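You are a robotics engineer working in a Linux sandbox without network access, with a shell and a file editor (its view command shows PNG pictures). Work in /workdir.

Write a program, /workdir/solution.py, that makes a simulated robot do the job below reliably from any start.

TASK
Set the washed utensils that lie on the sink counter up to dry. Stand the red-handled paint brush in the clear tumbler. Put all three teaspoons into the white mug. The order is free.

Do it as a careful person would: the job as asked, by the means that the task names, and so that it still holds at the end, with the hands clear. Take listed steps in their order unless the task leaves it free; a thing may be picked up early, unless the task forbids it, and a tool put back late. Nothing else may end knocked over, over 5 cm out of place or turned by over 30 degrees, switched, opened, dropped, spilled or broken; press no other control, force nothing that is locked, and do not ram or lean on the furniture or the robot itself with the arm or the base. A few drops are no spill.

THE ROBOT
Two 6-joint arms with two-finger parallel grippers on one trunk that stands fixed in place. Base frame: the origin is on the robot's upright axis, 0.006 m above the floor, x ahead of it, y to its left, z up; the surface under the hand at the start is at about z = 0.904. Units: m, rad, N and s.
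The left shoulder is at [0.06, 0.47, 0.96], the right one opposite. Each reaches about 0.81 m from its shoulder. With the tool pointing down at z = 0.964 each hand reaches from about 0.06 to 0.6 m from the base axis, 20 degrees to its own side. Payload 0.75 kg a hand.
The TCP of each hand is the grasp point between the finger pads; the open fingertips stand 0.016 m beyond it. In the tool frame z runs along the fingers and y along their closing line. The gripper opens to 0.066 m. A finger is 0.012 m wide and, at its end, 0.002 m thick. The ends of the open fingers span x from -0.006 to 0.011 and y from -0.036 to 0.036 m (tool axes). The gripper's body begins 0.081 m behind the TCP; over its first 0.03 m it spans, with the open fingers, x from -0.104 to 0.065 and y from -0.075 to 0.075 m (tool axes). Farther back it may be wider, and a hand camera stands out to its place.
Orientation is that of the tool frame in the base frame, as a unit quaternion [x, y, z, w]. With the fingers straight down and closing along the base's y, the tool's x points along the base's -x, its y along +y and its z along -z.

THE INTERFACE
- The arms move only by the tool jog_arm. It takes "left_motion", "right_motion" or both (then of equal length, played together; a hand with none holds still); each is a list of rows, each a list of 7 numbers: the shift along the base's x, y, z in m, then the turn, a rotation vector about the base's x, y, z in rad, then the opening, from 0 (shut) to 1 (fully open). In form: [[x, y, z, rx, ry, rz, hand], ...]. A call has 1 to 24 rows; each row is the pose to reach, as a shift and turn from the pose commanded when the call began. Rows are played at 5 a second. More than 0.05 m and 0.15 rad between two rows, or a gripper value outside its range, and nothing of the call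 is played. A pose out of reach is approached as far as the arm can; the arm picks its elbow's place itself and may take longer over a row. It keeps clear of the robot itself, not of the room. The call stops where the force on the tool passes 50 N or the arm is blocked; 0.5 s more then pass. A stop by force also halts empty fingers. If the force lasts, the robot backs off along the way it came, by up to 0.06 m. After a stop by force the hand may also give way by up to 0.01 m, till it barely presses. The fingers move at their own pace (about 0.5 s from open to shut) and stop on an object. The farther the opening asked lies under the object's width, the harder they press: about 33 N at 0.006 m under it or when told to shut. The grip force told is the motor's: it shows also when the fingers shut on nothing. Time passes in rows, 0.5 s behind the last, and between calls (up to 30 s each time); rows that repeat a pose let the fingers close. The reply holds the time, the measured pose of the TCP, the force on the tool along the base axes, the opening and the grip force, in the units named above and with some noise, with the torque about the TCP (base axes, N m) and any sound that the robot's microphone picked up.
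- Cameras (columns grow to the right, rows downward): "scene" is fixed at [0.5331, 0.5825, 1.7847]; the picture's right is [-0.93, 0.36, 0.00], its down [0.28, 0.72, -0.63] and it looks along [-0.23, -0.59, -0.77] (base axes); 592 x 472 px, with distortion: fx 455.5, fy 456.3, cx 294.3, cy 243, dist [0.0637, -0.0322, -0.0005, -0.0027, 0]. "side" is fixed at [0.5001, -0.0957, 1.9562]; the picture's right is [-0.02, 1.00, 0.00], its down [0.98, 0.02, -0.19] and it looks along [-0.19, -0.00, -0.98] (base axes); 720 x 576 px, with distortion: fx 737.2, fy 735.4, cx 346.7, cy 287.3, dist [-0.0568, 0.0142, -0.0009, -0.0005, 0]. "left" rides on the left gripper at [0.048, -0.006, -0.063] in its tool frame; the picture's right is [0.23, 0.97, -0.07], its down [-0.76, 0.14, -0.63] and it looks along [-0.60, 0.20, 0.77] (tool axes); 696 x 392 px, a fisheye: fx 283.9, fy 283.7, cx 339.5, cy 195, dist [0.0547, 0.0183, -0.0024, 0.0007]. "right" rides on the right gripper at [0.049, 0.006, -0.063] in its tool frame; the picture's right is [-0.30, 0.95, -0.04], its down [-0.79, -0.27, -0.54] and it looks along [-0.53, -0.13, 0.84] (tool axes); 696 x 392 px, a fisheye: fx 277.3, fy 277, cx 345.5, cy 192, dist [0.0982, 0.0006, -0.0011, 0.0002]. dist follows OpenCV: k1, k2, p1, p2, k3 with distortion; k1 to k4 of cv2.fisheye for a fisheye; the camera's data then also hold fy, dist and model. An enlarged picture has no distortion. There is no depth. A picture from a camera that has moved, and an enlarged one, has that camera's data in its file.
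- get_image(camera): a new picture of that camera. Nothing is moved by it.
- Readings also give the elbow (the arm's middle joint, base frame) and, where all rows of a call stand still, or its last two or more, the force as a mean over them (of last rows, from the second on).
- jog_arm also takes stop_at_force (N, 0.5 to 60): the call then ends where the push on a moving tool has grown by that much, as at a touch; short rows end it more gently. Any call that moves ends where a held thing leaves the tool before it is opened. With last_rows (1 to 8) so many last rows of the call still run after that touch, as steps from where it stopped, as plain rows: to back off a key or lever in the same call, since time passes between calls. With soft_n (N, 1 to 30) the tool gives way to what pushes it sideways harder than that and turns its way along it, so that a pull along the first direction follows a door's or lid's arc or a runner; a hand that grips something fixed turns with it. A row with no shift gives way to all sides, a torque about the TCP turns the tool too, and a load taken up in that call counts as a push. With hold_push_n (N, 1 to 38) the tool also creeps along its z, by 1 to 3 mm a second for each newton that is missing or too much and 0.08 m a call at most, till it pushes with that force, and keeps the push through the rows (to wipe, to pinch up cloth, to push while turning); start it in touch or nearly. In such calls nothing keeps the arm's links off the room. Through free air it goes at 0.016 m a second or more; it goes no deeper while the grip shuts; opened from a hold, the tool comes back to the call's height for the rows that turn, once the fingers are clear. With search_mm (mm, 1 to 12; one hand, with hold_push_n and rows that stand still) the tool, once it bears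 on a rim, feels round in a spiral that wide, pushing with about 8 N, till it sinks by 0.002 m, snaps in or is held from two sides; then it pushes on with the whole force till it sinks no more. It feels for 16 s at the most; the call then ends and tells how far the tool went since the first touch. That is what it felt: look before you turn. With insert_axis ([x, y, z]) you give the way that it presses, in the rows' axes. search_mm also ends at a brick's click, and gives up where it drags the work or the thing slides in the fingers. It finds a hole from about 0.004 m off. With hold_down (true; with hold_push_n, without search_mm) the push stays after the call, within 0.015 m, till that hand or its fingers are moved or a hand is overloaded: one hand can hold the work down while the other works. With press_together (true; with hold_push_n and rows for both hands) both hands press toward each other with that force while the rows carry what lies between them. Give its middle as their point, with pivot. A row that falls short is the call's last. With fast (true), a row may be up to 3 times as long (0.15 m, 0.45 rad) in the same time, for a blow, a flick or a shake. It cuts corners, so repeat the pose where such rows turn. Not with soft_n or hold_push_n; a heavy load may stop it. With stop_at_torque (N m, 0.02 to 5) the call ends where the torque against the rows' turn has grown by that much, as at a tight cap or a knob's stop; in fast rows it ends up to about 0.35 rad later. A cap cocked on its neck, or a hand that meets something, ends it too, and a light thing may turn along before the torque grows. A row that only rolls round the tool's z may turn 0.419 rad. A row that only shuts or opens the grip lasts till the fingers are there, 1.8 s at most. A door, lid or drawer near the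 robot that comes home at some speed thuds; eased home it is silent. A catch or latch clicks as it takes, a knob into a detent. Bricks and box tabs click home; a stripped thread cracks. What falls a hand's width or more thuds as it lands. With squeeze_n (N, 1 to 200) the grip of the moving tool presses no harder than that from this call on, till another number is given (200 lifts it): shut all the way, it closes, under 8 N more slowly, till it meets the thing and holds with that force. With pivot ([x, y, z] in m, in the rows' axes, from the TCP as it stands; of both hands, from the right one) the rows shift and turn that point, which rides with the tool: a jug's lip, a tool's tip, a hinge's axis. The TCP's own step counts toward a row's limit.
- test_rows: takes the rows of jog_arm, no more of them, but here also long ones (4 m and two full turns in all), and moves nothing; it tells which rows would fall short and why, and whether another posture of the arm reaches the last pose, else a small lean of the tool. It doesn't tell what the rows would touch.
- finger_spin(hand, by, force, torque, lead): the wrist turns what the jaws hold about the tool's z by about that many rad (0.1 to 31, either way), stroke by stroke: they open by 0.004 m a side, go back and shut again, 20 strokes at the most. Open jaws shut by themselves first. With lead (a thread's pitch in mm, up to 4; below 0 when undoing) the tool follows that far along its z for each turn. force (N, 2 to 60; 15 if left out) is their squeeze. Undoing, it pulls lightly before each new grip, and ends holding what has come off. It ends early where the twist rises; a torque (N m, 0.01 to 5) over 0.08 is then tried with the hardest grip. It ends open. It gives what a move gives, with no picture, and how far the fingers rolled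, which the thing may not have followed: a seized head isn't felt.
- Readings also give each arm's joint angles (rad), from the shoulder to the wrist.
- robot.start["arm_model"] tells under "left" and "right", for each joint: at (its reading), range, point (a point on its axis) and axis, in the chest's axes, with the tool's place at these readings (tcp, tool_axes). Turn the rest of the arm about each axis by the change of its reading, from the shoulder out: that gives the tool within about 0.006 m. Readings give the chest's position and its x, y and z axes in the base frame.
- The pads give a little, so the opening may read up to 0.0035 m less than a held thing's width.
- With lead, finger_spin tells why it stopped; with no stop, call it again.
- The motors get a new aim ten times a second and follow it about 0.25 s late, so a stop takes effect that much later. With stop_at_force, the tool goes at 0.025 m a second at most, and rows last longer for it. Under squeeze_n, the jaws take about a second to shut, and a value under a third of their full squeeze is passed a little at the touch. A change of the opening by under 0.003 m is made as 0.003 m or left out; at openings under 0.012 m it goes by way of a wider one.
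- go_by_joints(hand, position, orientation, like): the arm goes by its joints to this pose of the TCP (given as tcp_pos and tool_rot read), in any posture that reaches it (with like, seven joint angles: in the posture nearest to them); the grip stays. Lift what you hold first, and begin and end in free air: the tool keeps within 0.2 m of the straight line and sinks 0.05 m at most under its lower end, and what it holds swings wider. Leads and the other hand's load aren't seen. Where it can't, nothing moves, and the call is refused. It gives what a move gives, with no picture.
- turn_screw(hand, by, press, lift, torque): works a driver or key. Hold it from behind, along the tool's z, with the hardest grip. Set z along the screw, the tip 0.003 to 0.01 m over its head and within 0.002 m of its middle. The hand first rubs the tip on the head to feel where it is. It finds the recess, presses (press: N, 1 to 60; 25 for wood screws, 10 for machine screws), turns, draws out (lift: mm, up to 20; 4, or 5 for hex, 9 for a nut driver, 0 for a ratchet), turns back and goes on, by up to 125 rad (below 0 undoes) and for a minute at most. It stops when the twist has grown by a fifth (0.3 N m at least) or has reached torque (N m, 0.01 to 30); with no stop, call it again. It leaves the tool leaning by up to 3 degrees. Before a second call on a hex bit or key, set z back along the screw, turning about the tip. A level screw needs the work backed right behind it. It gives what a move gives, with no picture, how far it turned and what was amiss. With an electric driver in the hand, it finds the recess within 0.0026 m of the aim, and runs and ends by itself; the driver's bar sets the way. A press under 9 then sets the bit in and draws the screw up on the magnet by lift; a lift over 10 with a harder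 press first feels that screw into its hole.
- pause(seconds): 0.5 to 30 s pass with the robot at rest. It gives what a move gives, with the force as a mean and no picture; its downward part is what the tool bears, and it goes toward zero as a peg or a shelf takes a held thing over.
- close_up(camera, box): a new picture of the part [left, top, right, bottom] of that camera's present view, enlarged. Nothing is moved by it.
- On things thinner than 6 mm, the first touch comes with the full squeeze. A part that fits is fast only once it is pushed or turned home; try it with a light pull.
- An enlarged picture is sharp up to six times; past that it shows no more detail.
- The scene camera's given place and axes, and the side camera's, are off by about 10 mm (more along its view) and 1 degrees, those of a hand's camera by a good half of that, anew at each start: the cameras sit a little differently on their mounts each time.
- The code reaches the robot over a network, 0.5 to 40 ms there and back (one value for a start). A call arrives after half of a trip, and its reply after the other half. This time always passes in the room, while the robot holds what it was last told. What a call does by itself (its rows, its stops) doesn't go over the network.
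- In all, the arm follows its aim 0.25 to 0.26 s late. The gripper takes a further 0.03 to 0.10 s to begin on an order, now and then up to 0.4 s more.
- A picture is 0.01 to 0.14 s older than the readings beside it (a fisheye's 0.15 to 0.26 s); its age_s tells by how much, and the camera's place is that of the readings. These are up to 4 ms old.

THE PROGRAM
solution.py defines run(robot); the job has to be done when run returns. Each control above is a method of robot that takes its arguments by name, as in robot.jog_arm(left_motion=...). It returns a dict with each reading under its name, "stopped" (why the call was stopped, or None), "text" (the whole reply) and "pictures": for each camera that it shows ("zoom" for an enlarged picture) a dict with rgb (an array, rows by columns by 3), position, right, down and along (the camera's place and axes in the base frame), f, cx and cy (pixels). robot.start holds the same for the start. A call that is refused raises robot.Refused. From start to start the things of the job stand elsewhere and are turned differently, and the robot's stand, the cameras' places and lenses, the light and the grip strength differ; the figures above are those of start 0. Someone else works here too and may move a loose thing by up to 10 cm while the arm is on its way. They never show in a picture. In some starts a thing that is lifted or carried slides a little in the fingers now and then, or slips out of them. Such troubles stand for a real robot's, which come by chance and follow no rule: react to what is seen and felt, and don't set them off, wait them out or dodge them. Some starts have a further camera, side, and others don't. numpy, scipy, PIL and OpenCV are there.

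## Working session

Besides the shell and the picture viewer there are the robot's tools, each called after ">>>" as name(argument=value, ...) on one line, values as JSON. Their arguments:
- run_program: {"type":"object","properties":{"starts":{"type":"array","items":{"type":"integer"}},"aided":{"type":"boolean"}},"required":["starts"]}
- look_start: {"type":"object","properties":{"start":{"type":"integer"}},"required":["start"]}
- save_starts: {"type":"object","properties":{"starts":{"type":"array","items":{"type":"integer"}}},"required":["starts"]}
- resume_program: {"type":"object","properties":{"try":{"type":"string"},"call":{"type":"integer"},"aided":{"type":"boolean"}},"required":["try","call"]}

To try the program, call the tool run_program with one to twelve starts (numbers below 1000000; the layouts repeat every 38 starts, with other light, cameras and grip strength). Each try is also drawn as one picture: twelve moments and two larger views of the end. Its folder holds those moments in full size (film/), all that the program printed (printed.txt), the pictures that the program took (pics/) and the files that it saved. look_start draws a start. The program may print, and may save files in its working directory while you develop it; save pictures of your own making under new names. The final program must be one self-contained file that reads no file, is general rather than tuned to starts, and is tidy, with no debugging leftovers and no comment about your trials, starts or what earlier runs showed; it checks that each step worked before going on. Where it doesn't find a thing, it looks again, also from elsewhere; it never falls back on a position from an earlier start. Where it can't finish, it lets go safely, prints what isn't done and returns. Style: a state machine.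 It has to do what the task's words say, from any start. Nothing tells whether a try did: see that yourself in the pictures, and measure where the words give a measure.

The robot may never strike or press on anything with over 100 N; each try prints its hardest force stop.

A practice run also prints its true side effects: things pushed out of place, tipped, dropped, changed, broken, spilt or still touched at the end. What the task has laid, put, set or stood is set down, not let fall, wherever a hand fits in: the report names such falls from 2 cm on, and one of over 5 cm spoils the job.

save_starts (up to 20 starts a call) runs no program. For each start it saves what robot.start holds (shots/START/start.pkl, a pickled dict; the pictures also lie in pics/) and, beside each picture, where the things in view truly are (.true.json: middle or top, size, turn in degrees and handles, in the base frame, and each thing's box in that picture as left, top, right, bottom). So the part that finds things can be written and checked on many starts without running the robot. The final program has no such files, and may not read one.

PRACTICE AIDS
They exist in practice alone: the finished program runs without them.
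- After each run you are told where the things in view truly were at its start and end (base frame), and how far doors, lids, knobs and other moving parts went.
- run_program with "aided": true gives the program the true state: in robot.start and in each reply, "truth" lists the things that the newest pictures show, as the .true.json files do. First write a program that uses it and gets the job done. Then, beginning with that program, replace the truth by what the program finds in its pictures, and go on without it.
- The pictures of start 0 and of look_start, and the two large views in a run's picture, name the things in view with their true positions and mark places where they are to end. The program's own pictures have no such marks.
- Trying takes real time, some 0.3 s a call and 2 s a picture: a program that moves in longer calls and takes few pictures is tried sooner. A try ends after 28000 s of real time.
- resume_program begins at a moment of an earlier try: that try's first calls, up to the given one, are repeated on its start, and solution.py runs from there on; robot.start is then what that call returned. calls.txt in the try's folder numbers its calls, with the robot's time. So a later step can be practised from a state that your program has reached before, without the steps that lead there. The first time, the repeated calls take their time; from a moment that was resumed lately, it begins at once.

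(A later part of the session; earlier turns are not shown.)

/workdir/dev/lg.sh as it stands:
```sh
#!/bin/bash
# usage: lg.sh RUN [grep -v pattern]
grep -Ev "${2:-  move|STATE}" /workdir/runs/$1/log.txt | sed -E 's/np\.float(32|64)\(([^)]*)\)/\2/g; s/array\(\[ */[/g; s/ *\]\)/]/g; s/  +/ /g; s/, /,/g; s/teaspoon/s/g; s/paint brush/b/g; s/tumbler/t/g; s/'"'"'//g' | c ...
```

>>> run_program(starts=[81,86,92,96,97,102,109,111,88,90], aided=true)

```text
start 81: the program ran to its end; ended at 457 s after 266 calls; force stops 0; side effects: none; picture: runs/031_start81/film.png
truly, at the start (base frame, m): teaspoon middle [0.406, -0.132, 0.916], turned -90.0 degrees; transfer-wrapped mug middle [0.419, 0.033, 0.956], turned 78.0 degrees; teaspoon middle [0.475, -0.144, 0.916], turned -76.0 degrees; teaspoon middle [0.34, -0.2, 0.916], turned -118.0 degrees; paint brush middle [0.555, -0.125, 0.917], turned -83.0 degrees; tumbler middle [0.519, -0.285, 0.952], turned -96.0 degrees; tall steel canister lid middle [0.629, -0.393, 1.175], turned 166.0 degrees; paper towel roll middle [0.432, -0.569, 1.343], turned -179.0 degrees; tall steel canister middle [0.629, -0.393, 1.047], turned 166.0 degrees; microwave door middle [0.367, -0.689, 1.06], turned to 0.0 degrees (shut 0.0, open 100.0); tap spout middle [0.707, 0.634, 1.181], turned to 0.0 degrees (shut 0.0, open 60.0)
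truly, at the end (base frame, m): teaspoon middle [0.422, 0.019, 0.971], turned 173.0 degrees; transfer-wrapped mug middle [0.419, 0.033, 0.956], turned 78.0 degrees; teaspoon middle [0.41, 0.022, 0.971], turned -88.0 degrees; teaspoon middle [0.424, 0.013, 0.972], turned 174.0 degrees; paint brush middle [0.552, -0.278, 1.007], turned 11.0 degrees; tumbler middle [0.519, -0.285, 0.952], turned -96.0 degrees; tall steel canister lid middle [0.629, -0.393, 1.175], turned 166.0 degrees; paper towel roll middle [0.432, -0.569, 1.343], turned -179.0 degrees; tall steel canister middle [0.629, -0.393, 1.047], turned 166.0 degrees; microwave door middle [0.367, -0.689, 1.06], turned to 0.0 degrees (shut 0.0, open 100.0); tap spout middle [0.707, 0.634, 1.181], turned to 0.0 degrees (shut 0.0, open 60.0)
truly, parts that move: microwave door turns from 0 (shut) to 100 (open) degrees: 0 at the start, 0 to 0 on the way, 0 at the end; tap spout turns from 0 (shut) to 60 (open) degrees: 0 at the start, 0 to 0 on the way, 0 at the end; spoon drawer slides from 0 (shut) to 351 (open) mm: 0 at the start, 0 to 0 on the way, 0 at the end
Done.
loc sur IN IN MOVE IN MOVE IN cho fin
real time 1034 cpu 155

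start 86: the program ran to its end; ended at 775 s after 473 calls; force stops 0; side effects: none; picture: runs/031_start86/film.png
truly, at the start (base frame, m): teaspoon middle [0.364, -0.18, 0.923], turned -87.0 degrees; transfer-wrapped mug middle [0.465, -0.021, 0.963], turned -26.0 degrees; teaspoon middle [0.468, -0.151, 0.923], turned -84.0 degrees; teaspoon middle [0.54, -0.196, 0.923], turned -78.0 degrees; paint brush middle [0.296, -0.2, 0.924], turned 82.0 degrees; tumbler middle [0.43, -0.335, 0.959], turned 17.0 degrees; paper towel roll middle [0.384, -0.62, 1.354], turned 177.0 degrees; tall steel canister lid middle [0.625, -0.447, 1.196], turned 147.0 degrees; tall steel canister middle [0.625, -0.447, 1.061], turned 147.0 degrees; chalkboard sign middle [0.661, -0.222, 1.088], turned -111.0 degrees; microwave door middle [0.311, -0.736, 1.067], turned to 0.0 degrees (shut 0.0, open 100.0); tap spout middle [0.735, 0.562, 1.188], turned to 0.0 degrees (shut 0.0, open 60.0)
truly, at the end (base frame, m): teaspoon middle [0.452, -0.008, 0.977], turned -130.0 degrees; transfer-wrapped mug middle [0.465, -0.021, 0.963], turned -26.0 degrees; teaspoon middle [0.519, 0.044, 0.924], turned -107.0 degrees; teaspoon middle [0.52, -0.039, 0.923], turned -103.0 degrees; paint brush middle [0.53, -0.292, 1.015], turned 62.0 degrees; tumbler middle [0.513, -0.322, 0.959], turned 17.0 degrees; paper towel roll middle [0.384, -0.62, 1.354], turned 177.0 degrees; tall steel canister lid middle [0.625, -0.447, 1.196], turned 147.0 degrees; tall steel canister middle [0.625, -0.447, 1.061], turned 147.0 degrees; chalkboard sign middle [0.661, -0.222, 1.088], turned -111.0 degrees; tap spout middle [0.735, 0.562, 1.188], turned to 0.0 degrees (shut 0.0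, open 60.0); microwave door middle [0.311, -0.736, 1.067], turned to 0.0 degrees (shut 0.0, open 100.0)
truly, parts that move: microwave door turns from 0 (shut) to 100 (open) degrees: 0 at the start, 0 to 0 on the way, 0 at the end; tap spout turns from 0 (shut) to 60 (open) degrees: 0 at the start, 0 to 0 on the way, 0 at the end; spoon drawer slides from 0 (shut) to 351 (open) mm: 0 at the start, 0 to 0 on the way, 0 at the end; microwave turntable turns from 0 (shut) to 90 (open) degrees: 0 at the start, 0 to 0 on the way, 0 at the end
Done.
loc sur IN IN cho app sur MOVE IN IN MOVE IN MOVE cho app gra car aim car aim ins rel sur IN cho fin
real time 2055 cpu 219

start 92: the program ran to its end; ended at 660 s after 352 calls; force stops 0; side effects: none; picture: runs/031_start92/film.png
truly, at the start (base frame, m): teaspoon middle [0.433, -0.177, 0.923], turned -74.0 degrees; transfer-wrapped mug middle [0.431, 0.015, 0.963], turned -172.0 degrees; teaspoon middle [0.496, -0.22, 0.923], turned -69.0 degrees; teaspoon middle [0.597, -0.151, 0.923], turned 86.0 degrees; paint brush middle [0.347, -0.224, 0.924], turned 91.0 degrees; tumbler middle [0.474, -0.333, 0.959], turned -81.0 degrees; tall steel canister lid middle [0.668, -0.429, 1.183], turned 161.0 degrees; tap spout middle [0.686, 0.573, 1.188], turned to 0.0 degrees (shut 0.0, open 60.0); paper towel roll middle [0.47, -0.641, 1.34], turned -176.0 degrees; tall steel canister middle [0.668, -0.429, 1.054], turned 161.0 degrees
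truly, at the end (base frame, m): teaspoon middle [0.452, 0.017, 0.979], turned -147.0 degrees; transfer-wrapped mug middle [0.428, 0.014, 0.963], turned -173.0 degrees; teaspoon middle [0.437, 0.031, 0.982], turned -120.0 degrees; teaspoon middle [0.457, 0.023, 0.98], turned -145.0 degrees; paint brush middle [0.505, -0.318, 1.013], turned 24.0 degrees; tumbler middle [0.475, -0.332, 0.959], turned -81.0 degrees; tap spout middle [0.686, 0.573, 1.188], turned to 0.0 degrees (shut 0.0, open 60.0); tall steel canister lid middle [0.668, -0.429, 1.183], turned 161.0 degrees; paper towel roll middle [0.47, -0.641, 1.34], turned -176.0 degrees; tall steel canister middle [0.668, -0.429, 1.054], turned 161.0 degrees
truly, parts that move: tap spout turns from 0 (shut) to 60 (open) degrees: 0 at the start, 0 to 0 on the way, 0 at the end; spoon drawer slides from 0 (shut) to 351 (open) mm: 0 at the start, 0 to 0 on the way, 0 at the end; microwave door turns from 0 (shut) to 100 (open) degrees: 0 at the start, 0 to 0 on the way, 0 at the end; microwave turntable turns from 0 (shut) to 90 (open) degrees: 0 at the start, 0 to 0 on the way, 0 at the end
Done.
loc sur cho app gra rec sur cho app gra car aim car set cho app sur cho app gra car set sur IN IN IN IN cho fin
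real time 1688 cpu 247

start 96: the program ran to its end; ended at 588 s after 328 calls; force stops 0; side effects: none; picture: runs/031_start96/film.png
truly, at the start (base frame, m): teaspoon middle [0.443, -0.102, 0.924], turned -91.0 degrees; transfer-wrapped mug middle [0.458, -0.34, 0.964], turned -22.0 degrees; teaspoon middle [0.49, -0.14, 0.924], turned -84.0 degrees; teaspoon middle [0.563, -0.153, 0.924], turned -101.0 degrees; paint brush middle [0.345, -0.162, 0.925], turned -86.0 degrees; tumbler middle [0.46, 0.055, 0.962], turned -69.0 degrees; tap spout middle [0.726, 0.601, 1.189], turned to 0.0 degrees (shut 0.0, open 60.0); tall steel canister lid middle [0.696, -0.386, 1.196], turned -120.0 degrees
truly, at the end (base frame, m): teaspoon middle [0.451, -0.336, 0.979], turned -156.0 degrees; transfer-wrapped mug middle [0.458, -0.34, 0.964], turned -22.0 degrees; teaspoon middle [0.438, -0.34, 0.979], turned 107.0 degrees; teaspoon middle [0.442, -0.345, 0.98], turned 108.0 degrees; paint brush middle [0.477, 0.086, 1.019], turned 61.0 degrees; tumbler middle [0.46, 0.055, 0.962], turned -69.0 degrees; tap spout middle [0.726, 0.601, 1.189], turned to 0.0 degrees (shut 0.0, open 60.0)
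truly, parts that move: tap spout turns from 0 (shut) to 60 (open) degrees: 0 at the start, 0 to 0 on the way, 0 at the end; spoon drawer slides from 0 (shut) to 351 (open) mm: 0 at the start, 0 to 0 on the way, 0 at the end; microwave door turns from 0 (shut) to 100 (open) degrees: 0 at the start, 0 to 0 on the way, 0 at the end
Step GRASP was cut short: stopped in row 4 (right hand): the held thing left the tool; the commanded pose is now the measured one
Done.
loc sur MOVE cho app gra car aim car aim ins rel sur cho app gra rec sur MOVE IN IN IN cho fin
real time 1296 cpu 221

start 97: the program ran to its end; ended at 537 s after 300 calls; force stops 0; side effects: none; picture: runs/031_start97/film.png
truly, at the start (base frame, m): teaspoon middle [0.478, -0.106, 0.91], turned 108.0 degrees; transfer-wrapped mug middle [0.575, -0.412, 0.95], turned -55.0 degrees; teaspoon middle [0.563, -0.208, 0.91], turned -95.0 degrees; teaspoon middle [0.646, -0.22, 0.91], turned 76.0 degrees; paint brush middle [0.397, -0.295, 0.91], turned 97.0 degrees; tumbler middle [0.546, -0.067, 0.946], turned -172.0 degrees; tap spout middle [0.707, 0.577, 1.175], turned to 0.0 degrees (shut 0.0, open 60.0)
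truly, at the end (base frame, m): teaspoon middle [0.558, -0.395, 0.965], turned 78.0 degrees; transfer-wrapped mug middle [0.563, -0.403, 0.95], turned -65.0 degrees; teaspoon middle [0.558, -0.401, 0.966], turned 156.0 degrees; teaspoon middle [0.557, -0.385, 0.97], turned 137.0 degrees; paint brush middle [0.574, -0.048, 1.0], turned 36.0 degrees; tumbler middle [0.547, -0.067, 0.946], turned -172.0 degrees; tap spout middle [0.707, 0.577, 1.175], turned to 0.0 degrees (shut 0.0, open 60.0)
truly, parts that move: tap spout turns from 0 (shut) to 60 (open) degrees: 0 at the start, 0 to 0 on the way, 0 at the end; spoon drawer slides from 0 (shut) to 351 (open) mm: 0 at the start, 0 to 0 on the way, 0 at the end; microwave door turns from 0 (shut) to 100 (open) degrees: 0 at the start, 0 to 0 on the way, 0 at the end; microwave stop button slides from 0 (shut) to 2 (open) mm: -0 at the start, -0 to -0 on the way, -0 at the end; microwave start button slides from 0 (shut) to 2 (open) mm: -0 at the start, -0 to -0 on the way, -0 at the end; microwave turntable turns from 0 (shut) to 90 (open) degrees: 0 at the start, 0 to 0 on the way, 0 at the end
Done.
loc sur cho app sur MOVE cho app gra car aim car aim ins rel sur IN cho app gra car set IN cho app gra car aim car aim ins rel sur cho fin
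real time 1304 cpu 232

start 102: the program ran to its end; ended at 459 s after 275 calls; force stops 0; side effects: none; picture: runs/031_start102/film.png
truly, at the start (base frame, m): teaspoon middle [0.398, -0.134, 0.912], turned -86.0 degrees; transfer-wrapped mug middle [0.472, 0.025, 0.952], turned -26.0 degrees; teaspoon middle [0.477, -0.13, 0.912], turned -89.0 degrees; teaspoon middle [0.594, -0.168, 0.912], turned 104.0 degrees; paint brush middle [0.317, -0.139, 0.912], turned -85.0 degrees; tumbler middle [0.443, -0.289, 0.948], turned 100.0 degrees; tall steel canister lid middle [0.62, -0.373, 1.186], turned 173.0 degrees; tall steel canister middle [0.62, -0.373, 1.051], turned 173.0 degrees; tap spout middle [0.711, 0.605, 1.177], turned to 0.0 degrees (shut 0.0, open 60.0); paper towel roll middle [0.437, -0.597, 1.337], turned -179.0 degrees
truly, at the end (base frame, m): teaspoon middle [0.462, 0.047, 0.968], turned -169.0 degrees; transfer-wrapped mug middle [0.472, 0.025, 0.952], turned -26.0 degrees; teaspoon middle [0.461, 0.04, 0.968], turned -105.0 degrees; teaspoon middle [0.451, 0.043, 0.967], turned -115.0 degrees; paint brush middle [0.472, -0.268, 1.002], turned 38.0 degrees; tumbler middle [0.444, -0.287, 0.948], turned 100.0 degrees; tall steel canister lid middle [0.62, -0.373, 1.186], turned 173.0 degrees; tall steel canister middle [0.62, -0.373, 1.051], turned 173.0 degrees; tap spout middle [0.711, 0.605, 1.177], turned to 0.0 degrees (shut 0.0, open 60.0); paper towel roll middle [0.437, -0.597, 1.337], turned -179.0 degrees
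truly, parts that move: tap spout turns from 0 (shut) to 60 (open) degrees: 0 at the start, 0 to 0 on the way, 0 at the end; spoon drawer slides from 0 (shut) to 351 (open) mm: 39.7 at the start, 39.7 to 39.7 on the way, 39.7 at the end; microwave door turns from 0 (shut) to 100 (open) degrees: 0 at the start, 0 to 0 on the way, 0 at the end; microwave turntable turns from 0 (shut) to 90 (open) degrees: 0 at the start, 0 to 0 on the way, 0 at the end
Done.
loc sur IN MOVE IN MOVE IN cho app gra car aim car aim ins rel sur cho fin
real time 1052 cpu 158

start 109: the program ran to its end; ended at 678 s after 387 calls; force stops 0; side effects: none; picture: runs/031_start109/film.png
truly, at the start (base frame, m): teaspoon middle [0.404, -0.133, 0.915], turned -76.0 degrees; transfer-wrapped mug middle [0.44, -0.025, 0.954], turned 175.0 degrees; teaspoon middle [0.457, -0.159, 0.915], turned -73.0 degrees; teaspoon middle [0.508, -0.138, 0.915], turned 92.0 degrees; paint brush middle [0.331, -0.142, 0.916], turned 84.0 degrees; tumbler middle [0.466, -0.301, 0.952], turned -96.0 degrees; tap spout middle [0.669, 0.616, 1.18], turned to 0.0 degrees (shut 0.0, open 60.0); tall steel canister lid middle [0.649, -0.387, 1.181], turned 159.0 degrees; chalkboard sign middle [0.682, -0.17, 1.073], turned -137.0 degrees; tall steel canister middle [0.649, -0.387, 1.049], turned 159.0 degrees; paper towel roll middle [0.431, -0.594, 1.342], turned -177.0 degrees
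truly, at the end (base frame, m): teaspoon middle [0.461, -0.019, 0.969], turned -143.0 degrees; transfer-wrapped mug middle [0.44, -0.025, 0.954], turned 175.0 degrees; teaspoon middle [0.464, -0.012, 0.972], turned -74.0 degrees; teaspoon middle [0.451, -0.023, 0.969], turned -57.0 degrees; paint brush middle [0.494, -0.279, 1.008], turned 36.0 degrees; tumbler middle [0.466, -0.3, 0.952], turned -97.0 degrees; tap spout middle [0.669, 0.616, 1.18], turned to 0.0 degrees (shut 0.0, open 60.0); tall steel canister lid middle [0.649, -0.387, 1.181], turned 159.0 degrees; paper towel roll middle [0.431, -0.594, 1.342], turned -177.0 degrees; tall steel canister middle [0.649, -0.387, 1.049], turned 159.0 degrees; chalkboard sign middle [0.682, -0.17, 1.073], turned -137.0 degrees
truly, parts that move: tap spout turns from 0 (shut) to 60 (open) degrees: 0 at the start, 0 to 0 on the way, 0 at the end; spoon drawer slides from 0 (shut) to 351 (open) mm: 0 at the start, 0 to 0 on the way, 0 at the end; microwave door turns from 0 (shut) to 100 (open) degrees: 0 at the start, 0 to 0 on the way, 0 at the end; microwave turntable turns from 0 (shut) to 90 (open) degrees: 0 at the start, 0 to 0 on the way, 0 at the end
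Step GRASP was cut short: stopped in row 7 (right hand): the held thing left the tool; the commanded pose is now the measured one
Step CARRY was cut short: stopped in row 10 (right hand): the held thing left the tool; the commanded pose is now the measured one
Step GRASP was cut short: stopped in row 5 (right hand): the held thing left the tool; the commanded pose is now the measured one
Done.
loc sur cho app gra rec sur car set sur cho app gra car aim car aim ins rel sur cho app gra car rec sur cho app gra rec sur MOVE IN IN IN cho fin
real time 1626 cpu 277

start 111: the program ran to its end; ended at 422 s after 251 calls; force stops 0; side effects: none; picture: runs/031_start111/film.png
truly, at the start (base frame, m): teaspoon middle [0.362, -0.262, 0.924], turned -101.0 degrees; transfer-wrapped mug middle [0.457, 0.005, 0.964], turned 168.0 degrees; teaspoon middle [0.512, -0.168, 0.924], turned 92.0 degrees; teaspoon middle [0.348, -0.066, 0.924], turned -68.0 degrees; paint brush middle [0.588, -0.201, 0.925], turned 75.0 degrees; tumbler middle [0.494, -0.294, 0.962], turned -5.0 degrees; tall steel canister lid middle [0.658, -0.382, 1.197], turned 160.0 degrees; tap spout middle [0.672, 0.6, 1.19], turned to 0.0 degrees (shut 0.0, open 60.0); tall steel canister middle [0.658, -0.382, 1.062], turned 160.0 degrees; paper towel roll middle [0.506, -0.622, 1.347], turned -174.0 degrees
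truly, at the end (base frame, m): teaspoon middle [0.471, 0.015, 0.98], turned -127.0 degrees; transfer-wrapped mug middle [0.457, 0.005, 0.964], turned 168.0 degrees; teaspoon middle [0.478, 0.007, 0.98], turned -83.0 degrees; teaspoon middle [0.474, 0.01, 0.98], turned -59.0 degrees; paint brush middle [0.527, -0.277, 1.019], turned 24.0 degrees; tumbler middle [0.495, -0.292, 0.962], turned -6.0 degrees; tall steel canister lid middle [0.658, -0.382, 1.197], turned 160.0 degrees; tap spout middle [0.672, 0.6, 1.19], turned to 0.0 degrees (shut 0.0, open 60.0); tall steel canister middle [0.658, -0.382, 1.062], turned 160.0 degrees; paper towel roll middle [0.506, -0.622, 1.347], turned -174.0 degrees
truly, parts that move: tap spout turns from 0 (shut) to 60 (open) degrees: 0 at the start, 0 to 0 on the way, 0 at the end; spoon drawer slides from 0 (shut) to 351 (open) mm: 0 at the start, 0 to 0 on the way, 0 at the end; microwave door turns from 0 (shut) to 100 (open) degrees: 0 at the start, 0 to 0 on the way, 0 at the end; microwave turntable turns from 0 (shut) to 90 (open) degrees: 0 at the start, 0 to 0 on the way, 0 at the end
Done.
loc sur IN IN IN MOVE IN cho fin
real time 939 cpu 134

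start 88: the program ran to its end; ended at 565 s after 317 calls; force stops 0; side effects: none; picture: runs/031_start88/film.png
truly, at the start (base frame, m): teaspoon middle [0.435, -0.225, 0.926], turned 92.0 degrees; transfer-wrapped mug middle [0.474, -0.374, 0.966], turned -113.0 degrees; teaspoon middle [0.477, -0.192, 0.926], turned -80.0 degrees; teaspoon middle [0.559, -0.208, 0.926], turned 81.0 degrees; paint brush middle [0.356, -0.22, 0.927], turned -90.0 degrees; tumbler middle [0.509, 0.031, 0.963], turned 47.0 degrees; tall steel canister lid middle [0.64, -0.443, 1.194], turned 159.0 degrees; paper towel roll middle [0.414, -0.636, 1.36], turned 177.0 degrees; tall steel canister middle [0.64, -0.443, 1.061], turned 159.0 degrees
truly, at the end (base frame, m): teaspoon middle [0.489, -0.363, 0.981], turned -167.0 degrees; transfer-wrapped mug middle [0.474, -0.374, 0.966], turned -113.0 degrees; teaspoon middle [0.477, -0.37, 0.982], turned 108.0 degrees; teaspoon middle [0.482, -0.364, 0.98], turned 109.0 degrees; paint brush middle [0.515, 0.066, 1.02], turned 80.0 degrees; tumbler middle [0.509, 0.032, 0.963], turned 47.0 degrees; tall steel canister lid middle [0.64, -0.443, 1.194], turned 159.0 degrees; paper towel roll middle [0.414, -0.636, 1.36], turned 177.0 degrees; tall steel canister middle [0.64, -0.443, 1.061], turned 159.0 degrees
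truly, parts that move: spoon drawer slides from 0 (shut) to 351 (open) mm: 61.5 at the start, 61.5 to 61.5 on the way, 61.5 at the end; microwave door turns from 0 (shut) to 100 (open) degrees: 0 at the start, 0 to 0 on the way, 0 at the end
Step GRASP was cut short: stopped in row 7 (right hand): the held thing left the tool; the commanded pose is now the measured one
Done.
loc sur MOVE cho app gra car aim car aim ins rel sur IN MOVE IN cho app gra rec sur IN cho fin
real time 1279 cpu 214

start 90: the program ran to its end; ended at 554 s after 314 calls; force stops 0; side effects: none; picture: runs/031_start90/film.png
truly, at the start (base frame, m): teaspoon middle [0.451, -0.158, 0.92], turned -84.0 degrees; transfer-wrapped mug middle [0.449, -0.322, 0.96], turned -26.0 degrees; teaspoon middle [0.511, -0.191, 0.92], turned -85.0 degrees; teaspoon middle [0.57, -0.195, 0.92], turned -100.0 degrees; paint brush middle [0.38, -0.149, 0.921], turned 88.0 degrees; tumbler middle [0.494, -0.04, 0.958], turned 141.0 degrees; tall steel canister lid middle [0.627, -0.42, 1.193], turned 159.0 degrees; tall steel canister middle [0.627, -0.42, 1.058], turned 159.0 degrees
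truly, at the end (base frame, m): teaspoon middle [0.442, -0.318, 0.975], turned -160.0 degrees; transfer-wrapped mug middle [0.449, -0.322, 0.96], turned -26.0 degrees; teaspoon middle [0.428, -0.326, 0.977], turned 102.0 degrees; teaspoon middle [0.434, -0.321, 0.974], turned 103.0 degrees; paint brush middle [0.517, -0.011, 1.015], turned 49.0 degrees; tumbler middle [0.495, -0.038, 0.958], turned 142.0 degrees; tall steel canister lid middle [0.627, -0.42, 1.193], turned 159.0 degrees; tall steel canister middle [0.627, -0.42, 1.058], turned 159.0 degrees
truly, parts that move: spoon drawer slides from 0 (shut) to 351 (open) mm: 0 at the start, 0 to 0 on the way, 0 at the end; microwave door turns from 0 (shut) to 100 (open) degrees: 0 at the start, 0 to 0 on the way, 0 at the end; microwave turntable turns from 0 (shut) to 90 (open) degrees: 0 at the start, 0 to 0 on the way, 0 at the end
Step CARRY was cut short: stopped in row 8 (right hand): the held thing left the tool; the commanded pose is now the measured one
Done.
loc sur MOVE IN cho app gra car aim car aim ins rel sur cho app gra car rec sur MOVE IN IN cho fin
real time 1220 cpu 212
```

```bash
cd /workdir; W=190 dev/lg.sh 031_start86 '  move|STATE| rim | down | bare' | head -100
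```

```text
 132 spoons [(1.44,0.0),(1.37,0.0),(1.27,0.0)] 1.4
 139 survey 1 [(b,[0.3 ,-0.208]),(s,[0.369,-0.188]),(s,[0.473,-0.161]),(s,[0.545,-0.208])] [] [(mug,[0.458,-0.025]),(mug,[0.566,0.023]),(t,[0.432,-0.345])]
 184 plans [(3.0,-12/30/0,True),(4.8,-5/-0/0,-23/30/0),(4.8,-5/-0/0,-23/30/0)]
 230 hover 2 0.71 [-0.6 1.3]
 243 shut 5.9 18.4 tip -0.0 off [0.2 0.4 0. ]
 250 held 4 0.64 open 5.9 tip [1. 0. 2.] roll 2
 251 carry (2.0,[-0.291,-0.323,-0.9])
 264 held 5 0.70 open 5.9 tip [ 0. 1. -4.] roll -1
 278 bottom 6 0.0059 [-1. 1. 2.]
 332 spoons [(1.39,0.0),(1.54,0.0)] 1.48
 335 survey 7 [(b,[0.299,-0.209]),(s,[0.544,-0.208]),(s,[0.472,-0.161])] [] [(mug,[0.564,0.022]),(mug,[0.457,-0.025]),(t,[0.432,-0.345])]
 346 plans [(4.1,-22/-0/7,True),(4.1,-22/-0/7,True),(5.2,-5/-0/0,-23/20/0)]
 380 hover 8 0.81 [-0.8 1.1]
 394 shut 6.3 25.0 tip -1.7 off [-0.9 -0.4 1.7]
 400 held 10 0.83 open 6.3 tip [ 1. 0. -0.] roll -8
 400 carry (2.3,[-0.088,-0.272,-0.958])
 425 held 11 0.76 open 6.1 tip [-0. 2. -1.] roll -8
 439 bottom 12 0.0061 [ 1. -1. 4.]
 537 spoons [(1.41,0.0)] 1.6
 545 survey 13 [(b,[0.299,-0.209]),(s,[0.473,-0.161])] [] [(mug,[0.566,0.034]),(mug,[0.457,-0.024]),(t,[0.431,-0.345])]
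 550 plans [(2.8,-22/-0/0,True),(4.5,-5/-0/0,-22/10/0)]
 604 hover 14 0.83 [-0.1 0.6]
 675 spoons [(1.29,0.0),(1.52,0.0)] 1.57
 677 survey 15 [(b,[0.299,-0.208]),(s,[0.472,-0.161]),(s,[0.582,-0.068])] [] [(mug,[0.566,0.034]),(mug,[0.455,-0.025]),(t,[0.514,-0.333])]
 683 plans [(6.6,-6/-30/-7,-23/20/0),(9.0,-30/-0/7,True),(9.5,-12/-0/0,-23/20/0)]
 739 hover 16 0.73 [-1.5 -0.9]
 759 shut 5.4 18.1 tip -0.1 off [-3.1 0.3 1.9]
 765 held 18 0.48 open 5.4 tip [ 0. -0. -1.] roll 9
 779 held 19 0.50 open 5.4 tip [-1. -1. 4.] roll 9
 799 laid 0.67 [-0.3 2.2]
 807 plans [(2.9,-23/20/0,True),(8.9,-30/-0/0,True),(9.2,-5/-0/0,-23/20/0)]
 831 hover 20 0.74 [ 1.2 -1. ]
 857 shut 6.7 24.6 tip -0.4 off [-0.5 2.2 0.2]
 863 held 22 0.69 open 6.5 tip [ 2. -1. 0.] roll -0
 863 carry (1.2,[-0.046,-0.142,-0.989])
 874 held 23 0.78 open 6.5 tip [-2. 1. -0.] roll -2
 891 bottom 24 0.0065 [ -1. 2. -15.]
 960 spoons [(1.34,0.0)] 1.36
 962 survey 25 [(b,[0.299,-0.209]),(s,[0.472,-0.161])] [] [(mug,[0.568,0.034]),(mug,[0.456,-0.023]),(t,[0.516,-0.332])]
 964 plans [(7.5,-22/-0/7,True),(8.4,-12/-10/0,-12/10/0)]
 1006 hover 26 0.80 [-0.1 -0.3]
 1024 shut 6.1 25.6 tip 0.2 off [-0.5 -0.1 -0.3]
 1030 held 28 0.80 open 6.1 tip [-0. 1. -1.] roll -10
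 1031 carry (1.1,[-0.088,-0.272,-0.958])
 1044 held 29 0.83 open 6.1 tip [-0. 0. 1.] roll -8
 1059 bottom 30 0.0059 [ 3. -3. -2.]
 1156 spoons [(1.19,0.0)] 1.43
 1158 survey 31 [(b,[0.299,-0.208]),(s,[0.545,-0.092])] [] [(mug,[0.567,0.032]),(mug,[0.454,-0.024]),(t,[0.516,-0.333])]
 1159 plans [(4.8,-6/-20/7,-12/10/0)]
 1218 hover 32 0.75 [-1.2 0.2]
 1245 shut 5.4 18.6 tip -0.4 off [-2.1 -1.5 1.3]
 1251 held 34 0.62 open 5.4 tip [-1. 1. 4.] roll -6
 1265 held 35 0.63 open 5.4 tip [ 1. 2. -3.] roll -6
 1289 laid 0.69 [ 0.5 -1.4]
 1291 plans [(1.8,-12/10/0,True),(8.0,-5/-0/0,-12/10/0)]
 1306 hover 36 0.75 [-0.3 -0.3]
 1330 shut 5.9 20.0 tip -0.4 off [-0.2 1.9 0.3]
 1338 held 38 0.72 open 5.9 tip [ 1. -1. -1.] roll 1
 1338 carry (0.6,[-0.091,-0.281,-0.955])
 1353 held 39 0.73 open 5.9 tip [-0. 0. 1.] roll 2
 1370 bottom 40 0.0059 [-0. -0. 2.]
 1462 spoons [(1.51,0.0)] 1.45
 1464 survey 41 [(b,[0.299,-0.208]),(s,[0.546,-0.124])] [] [(mug,[0.568,0.034]),(mug,[0.456,-0.023]),(t,[0.514,-0.332])]
 1467 plans [(3.9,-32/-20/0,-21/10/0)]
 1518 hover 42 0.85 [-1.8 -1.9]
 1540 shut 7.0 21.5 tip 0.0 off [-2.2 1.5 0.8]
 1547 held 44 0.88 open 7.0 tip [ 1. -2. 3.] roll 12
 1561 held 45 0.84 open 7.0 tip [ 0. -2. -0.] roll -2
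 1582 laid 0.72 [1.7 1.4]
 1584 plans [(1.4,-21/10/0,True),(7.5,-30/-0/0,-21/10/0)]
 1600 hover 46 0.73 [-5. -1.9]
 1627 shut 5.9 18.7 tip -0.3 off [-0.7 -0.2 0.2]
 1634 held 48 0.76 open 5.9 tip [ 3. -4. -0.] roll 1
 1634 carry (0.5,[-0.044,-0.419,-0.907])
 1653 held 49 0.80 open 5.9 tip [-6. 6. -1.] roll 6
 1653 carry (0.6,[-0.148,-0.256,-0.955])
 1660 held 50 0.78 open 5.9 tip [ 1. 0. -2.] roll 3
 1678 bottom 51 0.002 [-1. -1. 2.]
 1775 spoons [] 1.53
 1777 survey 52 [(b,[0.299,-0.208])] [] [(mug,[0.582,0.034]),(mug,[0.457,-0.025]),(t,[0.514,-0.333])]
 1778 plans [(0.9,28/-20/0,True),(2.9,28/0/0,28/-20/0)]
 1831 hover 53 0.81 [0.1 1.2]
 1870 shut 48.1 18.3 tip 0.4 off [ 0.2 3.4 -0.6]
 1877 held 55 0.75 open 47.9 tip [ 1. -3. 4.] roll -4
 1877 carry (0.0,[0.282,0.489,0.825])
 1893 held 56 0.60 open 47.9 tip [-0. -2. 5.] roll 3
 1913 bottom 57 0.0482 [ 0. -1. 1.]
 2011 spoons [] 0.97
 2014 survey 58 [] [s,b] [(mug,[0.456,-0.023]),(mug,[0.583,0.034]),(t,[0.513,-0.333])]
```

View /workdir/runs/031_start86/film.png

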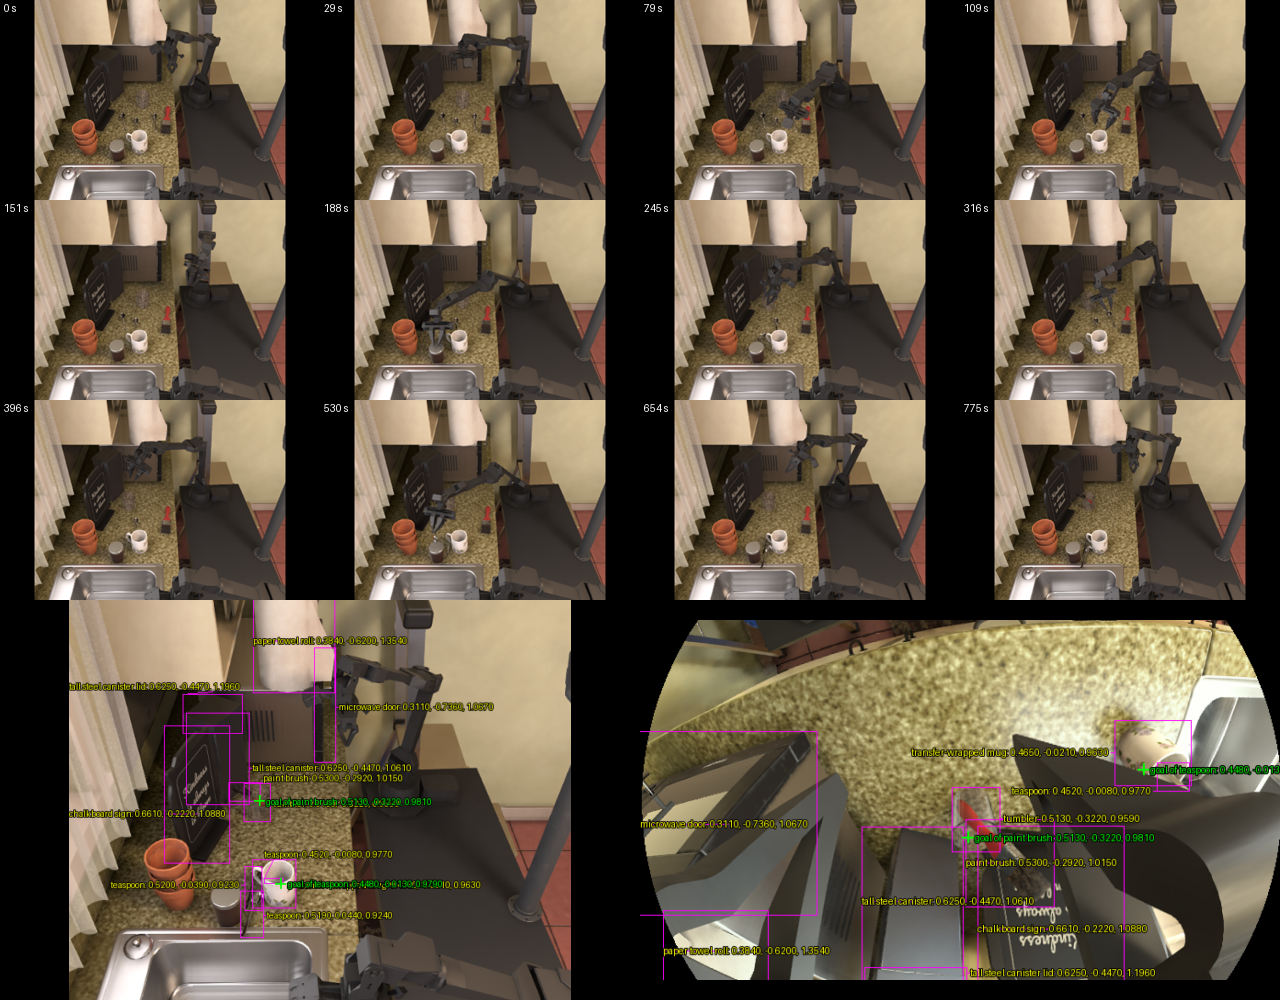

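```bash
cd /workdir; cat src/p3.py
```

```text
# ---------------------------------------------------------------- the things

@dataclass(frozen=True)
class Grip:
    at: float           # place along the utensil
    top: float          # how high the utensil is there
    cost: float         # how ill it suits putting the utensil into its vessel


@dataclass(frozen=True)
class Goal:
    utensil: str
    count: int
    vessel: str
    floor: float        # height of the vessel's inner bottom
    rise: float         # how far over the bottom the lower end is aimed
    lower_end: int      # the end that goes in: 1 for the head, -1 for the handle
    easy_spin: float    # how far it may well be turned from leaning with its flat side
    stances: tuple      # lean, distance of the lower end from the axis against that lean, and cost


SPOONS_IN_MUG = Goal("teaspoon", 3, "mug", 0.007, 0.003, 1, 0.7, (
    (0.45, 0.02, 0.0), (0.3, 0.02, 0.3), (0.15, 0.02, 0.9), (0.03, 0.02, 2.5), (-0.25, -0.005, 6.0)))
# The brush is top-heavy: it is laid against the rim, since it could tip the tumbler by falling there.
BRUSH_IN_TUMBLER = Goal("paint brush", 1, "tumbler", 0.014, -0.003, -1, 0.45, (
    (0.6, 0.024, 0.0), (0.53, 0.019, 5.0), (0.42, 0.012, 15.0)))
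GOALS = (SPOONS_IN_MUG, BRUSH_IN_TUMBLER)


class Shape:
    """A kind of utensil as it lies, with x from its handle to its head. The profile is given in mm."""

    def __init__(self, goal, along, half_width, height, neck, supports, size_spread, grips):
        self.goal, self.size_spread, self.grips = goal, size_spread, grips
        self.profile = MM * np.array([along, half_width, height], float)
        side = self.profile.T
        ring = np.vstack([side, side[::-1] * [1, -1, 1], side[:1]])
        run = np.r_[0, np.cumsum(length(np.diff(ring, axis=0)))]
        self.points = np.stack([np.interp(np.linspace(0, run[-1], 81), run, column) for column in ring.T], -1)
        self.handle, self.head = self.points[self.points[:, 0] < neck * MM], self.points[self.points[:, 0] > neck * MM]
        self.supports = MM * vector(supports, 0, 0)
        self.tip = vector(goal.lower_end * side[-1, 0], 0, min(self.section(goal.lower_end)[1], 0.008))

    def section(self, at):
        """Width and height at a place along the utensil."""
        return 2 * np.interp(at, *self.profile[:2]), np.interp(at, *self.profile[::2])


SPOON = Shape(
    SPOONS_IN_MUG,
    along=[-70, -66, -56, -44, -30, -15, 0, 10, 18, 23, 26, 29, 33, 39, 46, 54, 61, 66, 70],
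    half_width=[1.2, 4.3, 4.1, 3.9, 3.6, 2.7, 1.9, 1.7, 1.6, 2.9, 4.5, 8, 11.5, 13.8, 14.2, 13.2, 10.5, 7.5, 1.5],
    height=[1.5, 2, 2.5, 3, 4.7, 8, 11.5, 13, 13.5, 12, 10, 9.5, 9, 9, 9, 9.5, 9.7, 9.5, 9.5],
    neck=22, supports=[-68, 42, 50], size_spread=0.0,
    grips=[Grip(-0.03, 0.005, 0.5), Grip(-0.022, 0.0065, 0.0), Grip(-0.012, 0.0087, 0.0), Grip(-0.005, 0.0103, 3.0)])

SPOON_FACE_DOWN = Shape(
    SPOONS_IN_MUG, *SPOON.profile[:2] / MM, height=15.5 - [0.078, 0, 1] @ SPOON.profile / MM,
    neck=22, supports=[18, 68], size_spread=0.0,
    grips=[Grip(-0.03, 0.0135, 0.5), Grip(-0.022, 0.011, 0.0), Grip(-0.012, 0.008, 0.0), Grip(-0.005, 0.006, 3.0)])

BRUSH = Shape(
    BRUSH_IN_TUMBLER,
    along=[-103, -100, -92, -75, -55, -28, -15, 0, 13, 48, 100, 103],
    half_width=[2, 7, 12, 14, 12.5, 9.5, 11.5, 19, 23, 23.5, 24, 22],
    height=[12, 12, 12, 12, 12, 12, 12, 12, 13, 14, 12, 11],
    neck=13, supports=[-95, 45, 100], size_spread=0.08,
    grips=[Grip(0.028, 0.015, 0.0), Grip(-0.028, 0.0145, 2.5)])


@dataclass(eq=False)
class Utensil:
    """A utensil; the pose of one that is held is given in the tool frame."""
    shape: Shape
    pose: np.ndarray
    size: float = 1.0
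    slip: tuple = (0.0,) * 6    # how far it has shifted and turned in the fingers

    @property
    def goal(self):
        return self.shape.goal

    @property
    def points(self):
        return self.outlines(self.pose)

    @property
    def body(self):
        """The outline, filled with points."""
        return place(self.pose, np.vstack([self.shape.points * [1, part, 1] for part in (1, 0.6, 0.2)]) * self.size)

    @property
    def tip(self):
        """The end that goes into the vessel."""
        return place(self.pose, self.shape.tip[None] * self.size)[0]

    def outlines(self, poses):
        return place(poses, self.shape.points * self.size)


@dataclass(eq=False)
class Vessel:
    """An upright round thing, given by the middle line of its rim: x, y, height and radius."""
    name: str
    rim: np.ndarray
    seen_by: set        # the cameras from which the room doesn't hide it

    @property
    def centre(self):
        return vector(*self.rim[:2], 0.0)

    @property
    def height(self):
        return self.rim[2]

    @property
    def radius(self):
        return self.rim[3]


CIRCLE = compass(np.linspace(0, 2 * np.pi, 49))
YAWS = np.radians(np.arange(0, 360, 6))


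def rim_lines(trials):
    """Circles from rows of x, y, height and radius."""
    return trials[..., None, :3] + trials[..., None, 3:] * CIRCLE


# ---------------------------------------------------------------- finding things

def sample(image, pixels):
    return cv2.remap(image, pixels, None, cv2.INTER_LINEAR)


def outline_score(views, lines):
    """How well each polyline follows edges in the views: about 0 by chance, 1 at the best."""
    total, seen = 0.0, 0.0
    for view in views:
        pixels = view.project(lines)
        middle, (dx, dy) = (pixels[:, 1:] + pixels[:, :-1]) / 2, np.moveaxis(np.diff(pixels, axis=1), -1, 0)
        edges = sample(view.edges, middle)
        along = (edges[..., 0] * (dx * dx - dy * dy) + edges[..., 1] * 2 * dx * dy) / (dx * dx + dy * dy + 1e-6)
        total, seen = total + along.mean(1), seen + sample(view.clear, middle).mean(1)
    return total / np.maximum(seen, 0.4 * len(views))


def fit_outline(views, lines, start, spread, draws=100, doubt=lambda trials: 0.0):
    """Searches around the start for the values whose outline fits best; gives them and their score."""
    random, best = np.random.default_rng(0), np.asarray(start, float)
    for shrink in 0.55 ** np.arange(5):
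        trials = np.vstack([best, best + shrink * random.uniform(-1, 1, (draws * len(best), len(best))) * spread])
        scores = outline_score(views, lines(trials)) - doubt(trials)
        best = trials[scores.argmax()]
    return best, scores.max()


def fit_lying(views, utensil, reach):
    def poses(trials):
        return utensil.pose @ frame(vector(trials[..., 0], trials[..., 1], 0), turn("z", trials[..., 2]))

    def lines(trials):
        return place(poses(trials), utensil.shape.points * trials[:, 3, None, None])

    best, score = fit_outline(views, lines, [0, 0, 0, utensil.size], [reach, reach, 0.08, utensil.shape.size_spread])
    return Utensil(utensil.shape, poses(best), best[3]), score


def aligned(view, line):
    """The view, shifted by the few millimetres that make the line fit it best."""
    shift, _ = fit_outline([view], lambda trials: line + trials[:, None] @ view.pose[:3, :2].T, [0, 0], 0.004)
    twin = copy(view)
    twin.pose = view.pose @ frame([*-shift, 0])
    return twin


def fit_held(views, tool, held, grasp, may_have_rolled):
    """The utensil as it now sits in the fingers, and its score in the hand camera's view, which comes first.

    One that has rolled onto its edge shows little of its outline, so large slips are believed less then.
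    """
    meant = np.linalg.inv(grasp.tool)
    at = grasp.tool[0] @ [0.003, 0, 0.01, 1] + np.array([-0.006, 0.006])
    ends = place(meant, vector(at, 0, held.shape.section(at)[1]))
    pads = frame(ends.mean(0), turn("y", np.arctan2(ends[0, 2] - ends[1, 2], ends[1, 0] - ends[0, 0])))

    def poses(slips):
        axes = turn("y", slips[..., 4]) @ turn("z", slips[..., 5]) @ turn("x", slips[..., 3])
        return pads @ frame(slips[..., :3], axes) @ np.linalg.inv(pads) @ meant

    def lines(slips):
        return held.outlines(tool @ poses(slips))

    def doubt(slips):
        bounds = [0.035, 0.012, 0.008, np.inf, 0.55, 0.35] if may_have_rolled else [0.09, 0.025, 0.02, 3.0, 1.3, 0.8]
        return ((slips / bounds) ** 2).sum(-1)

    def refined(guess, bonus):
        near, _ = fit_outline(soft, lines, guess, [0.003, 0.001, 0.002, 0.15, 0.06, 0.03], 40, doubt)
        sharp = views[:1] + [aligned(view, lines(near)) for view in views[1:]]
        best, rating = fit_outline(sharp, lines, near, [0.002, 0.001, 0.001, 0.1, 0.04, 0.02], 60, doubt)
        return rating + bonus, best

    soft = [view.softened() for view in views]
    fits = [refined(held.slip, 0.04)]
    for roll in (0, 1.5, -1.5) if may_have_rolled else (0,):
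        rough, _ = fit_outline(soft, lines, [0, 0, 0, roll, 0, 0], [0.018, 0.001, 0.002, 0.3, 0.4, 0.08], 200, doubt)
        fits.append(refined(rough, 0.0))
    slip = max(fits, key=lambda fit: fit[0])[1]
    return replace(held, pose=poses(slip), slip=slip), outline_score(views[:1], lines(slip)[None])[0]


def leaning(utensil, tips, way, lean, spin):
    """Poses of the utensil standing on these tips: leaning that way, and spun about its own length."""
    upright = turn("z", np.pi) @ turn("y", np.pi / 2) @ turn("z", np.pi * (utensil.goal.lower_end < 0))
    axes = turn("z", way) @ turn("y", lean) @ turn("z", spin) @ upright
    return frame(tips, axes) @ frame(-utensil.shape.tip * utensil.size)


def may_lean(utensil, pose, vessel):
    """Points that a utensil may come to fill after it is let go at this pose in the vessel."""
    way = bearing(-utensil.goal.lower_end * pose[:3, 0]) + np.linspace(-0.4, 0.4, 5)[:, None]
    offset = np.array([0.015, 0.03])
    tips = vessel.centre + utensil.goal.floor * UP - offset[:, None] * compass(way)
    lean = np.arctan2(vessel.radius - 0.005 + offset, vessel.height - utensil.goal.floor)
    return utensil.outlines(leaning(utensil, tips, way, lean, 0.0)).reshape(-1, 3)


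def over_the_wall(view, vessel):
    """The view without what the vessel's near wall hides, unless that is of glass."""
    twin, rim = copy(view), rim_lines(vessel.rim)
    if vessel.name != "tumbler":
        twin.hide(np.vstack([rim, rim * [1, 1, 0]]), rim if view.pose[2, 3] > vessel.height else None)
    return twin


def find_standing(views, vessel, utensil):
    """The utensils like this one that stand on the vessel's bottom and lean on its rim."""
    def poses(trials):
        tips = vessel.centre + trials[..., :3]
        along = unit(vessel.rim[:3] + vector(trials[..., 3], trials[..., 4], 0) - tips)
        return leaning(utensil, tips, bearing(along), np.arccos(along[..., 2]), trials[..., 5])

    def lines(trials):
        return utensil.outlines(poses(trials))

    views = [over_the_wall(view, vessel) for view in views]
    way, aside, out, rise, inset, spin = np.random.default_rng(0).uniform(
        [0, -1, 0.01, 0, 0, -1], [2 * np.pi, 1, 0.03, 0.01, 0.014, 1], (12000, 6)).T
    trials = np.c_[(utensil.goal.floor + rise)[:, None] * UP - out[:, None] * compass(way + aside**3),
                   (vessel.radius - inset)[:, None] * compass(way)[:, :2], np.pi * spin**3]
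    rough_lines, found = lines(trials)[:, ::2], []
    for _ in range(utensil.goal.count):
        likeliest = np.argsort(outline_score([view.softened() for view in views], rough_lines))[-8:]
        best, score = max((fit_outline(views, lines, guess, [0.005, 0.005, 0.004, 0.003, 0.003, 0.4], 60)
                           for guess in trials[likeliest]), key=lambda fit: fit[1])
        if score < 0.32:
            break
        found.append(replace(utensil, pose=poses(best)))
        for view in views:
            unexplained = cv2.polylines(np.ones_like(view.clear), [np.round(view.project(lines(best))).astype(np.int32)],
                                        True, 0, 5)
            view.edges = view.edges * unexplained[..., None]
    return found


def peaks(image, apart, least, most):
    """Row and column of the highest local maxima."""
    found = np.argwhere((image == ndimage.maximum_filter(image, apart)) & (image > least))
    return found[np.argsort(-image[tuple(found.T)])][:most]


class EdgeMap:
    """The edges that the views have in common, layer by layer above the counter."""

    def __init__(self, views, grid):
        self.views, self.grid, self.layers = views, grid, {}

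    def layer(self, height):
        if height not in self.layers:
            seen = [view.covers(self.grid, height)[..., None] for view in self.views]
            edges = [edge_field(view.flat(view.rgb, self.grid, height)) for view in self.views]
            mean = sum(e * s for e, s in zip(edges, seen)) / (sum(seen) + 1)
            self.layers[height] = mean - blur(mean, 0.02 / self.grid.cell)
        return self.layers[height]

    def scan(self, line, height):
        """The score of a level outline with its origin at each cell."""
        half = int(np.abs(line[:, :2]).max() / self.grid.cell) + 1
        columns, rows = np.round((line[1:, :2] + line[:-1, :2]) / 2 / self.grid.cell).astype(int).T + half
        angles = 2 * bearing(np.diff(line, axis=0))
        score = 0.0
        for channel, weights in enumerate((np.cos(angles), np.sin(angles))):
            kernel = np.zeros((2 * half + 1, 2 * half + 1), np.float32)
            np.add.at(kernel, (rows, columns), weights / len(weights))
            score = score + cv2.filter2D(self.layer(height)[..., channel], -1, kernel)
        return score


def contrast(image, line, cell):
    """At each cell: the image's mean inside an outline, less its mean in a band around it."""
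    band = int(0.012 / cell)
    half = int(np.abs(line[:, :2]).max() / cell) + band + 1
    inside = np.zeros((2 * half + 1, 2 * half + 1), np.float32)
    cv2.fillPoly(inside, [np.round(line[:, :2] / cell + half).astype(np.int32)], 1.0)
    around = cv2.dilate(inside, disc(band)) - cv2.dilate(inside, disc(band // 3))
    return cv2.filter2D(image, -1, inside / inside.sum() - around / around.sum())


def redness(rgb):
    """Near 1 for a pure red, 0 for terracotta and everything paler."""
    red, green, blue = np.moveaxis(rgb.astype(np.float32), -1, 0)
    return np.clip((red - 2.0 * green + 0.5 * np.minimum(blue, green)) / (red + 30) * 2 - 0.2, 0, 1)


def rim_shift(views, vessel, reach):
    """How far the vessel stands from its supposed place; None if the views show that it isn't within reach of it."""
    shifts, missed = [], False
    for view in views:
        in_sight = sample(view.clear, view.project(rim_lines(vessel.rim))[None]).mean()
        if view.camera in vessel.seen_by and in_sight > 0.35 and unit(view.pose[:3, 3] - vessel.rim[:3])[2] > 0.3:
            rim, score = fit_outline([view], rim_lines, vessel.rim, [reach, reach, 0, 0.001], int(12000 * reach))
            log('   rim', vessel.name, view.camera, f'{score:.2f} {in_sight:.2f}', ((rim - vessel.rim)[:2] * 1e3).round())
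            if score > 0.5:
                shifts.append((rim - vessel.rim)[:3] * (in_sight > 0.55))
            missed |= in_sight > 0.5
    if shifts:
        return np.median(shifts, 0)
    return None if missed else np.zeros(3)


def red_spots(views):
    """Rough places of what looks like the brush's handle, the likeliest first."""
    grid, votes = Grid([0.45, 0.0], 0.9, 0.005), 0.0
    for view in views:
        red = view.flat(redness(view.rgb), grid) * view.covers(grid)
        score = np.max([contrast(red, BRUSH.handle @ turn("z", yaw).T, grid.cell) for yaw in YAWS[::3]], 0)
        votes = votes + blur(cv2.dilate(score, disc(8)), 6)
    return [grid.points(cell[::-1]) for cell in peaks(votes, 80, 0.03, 3)]
```

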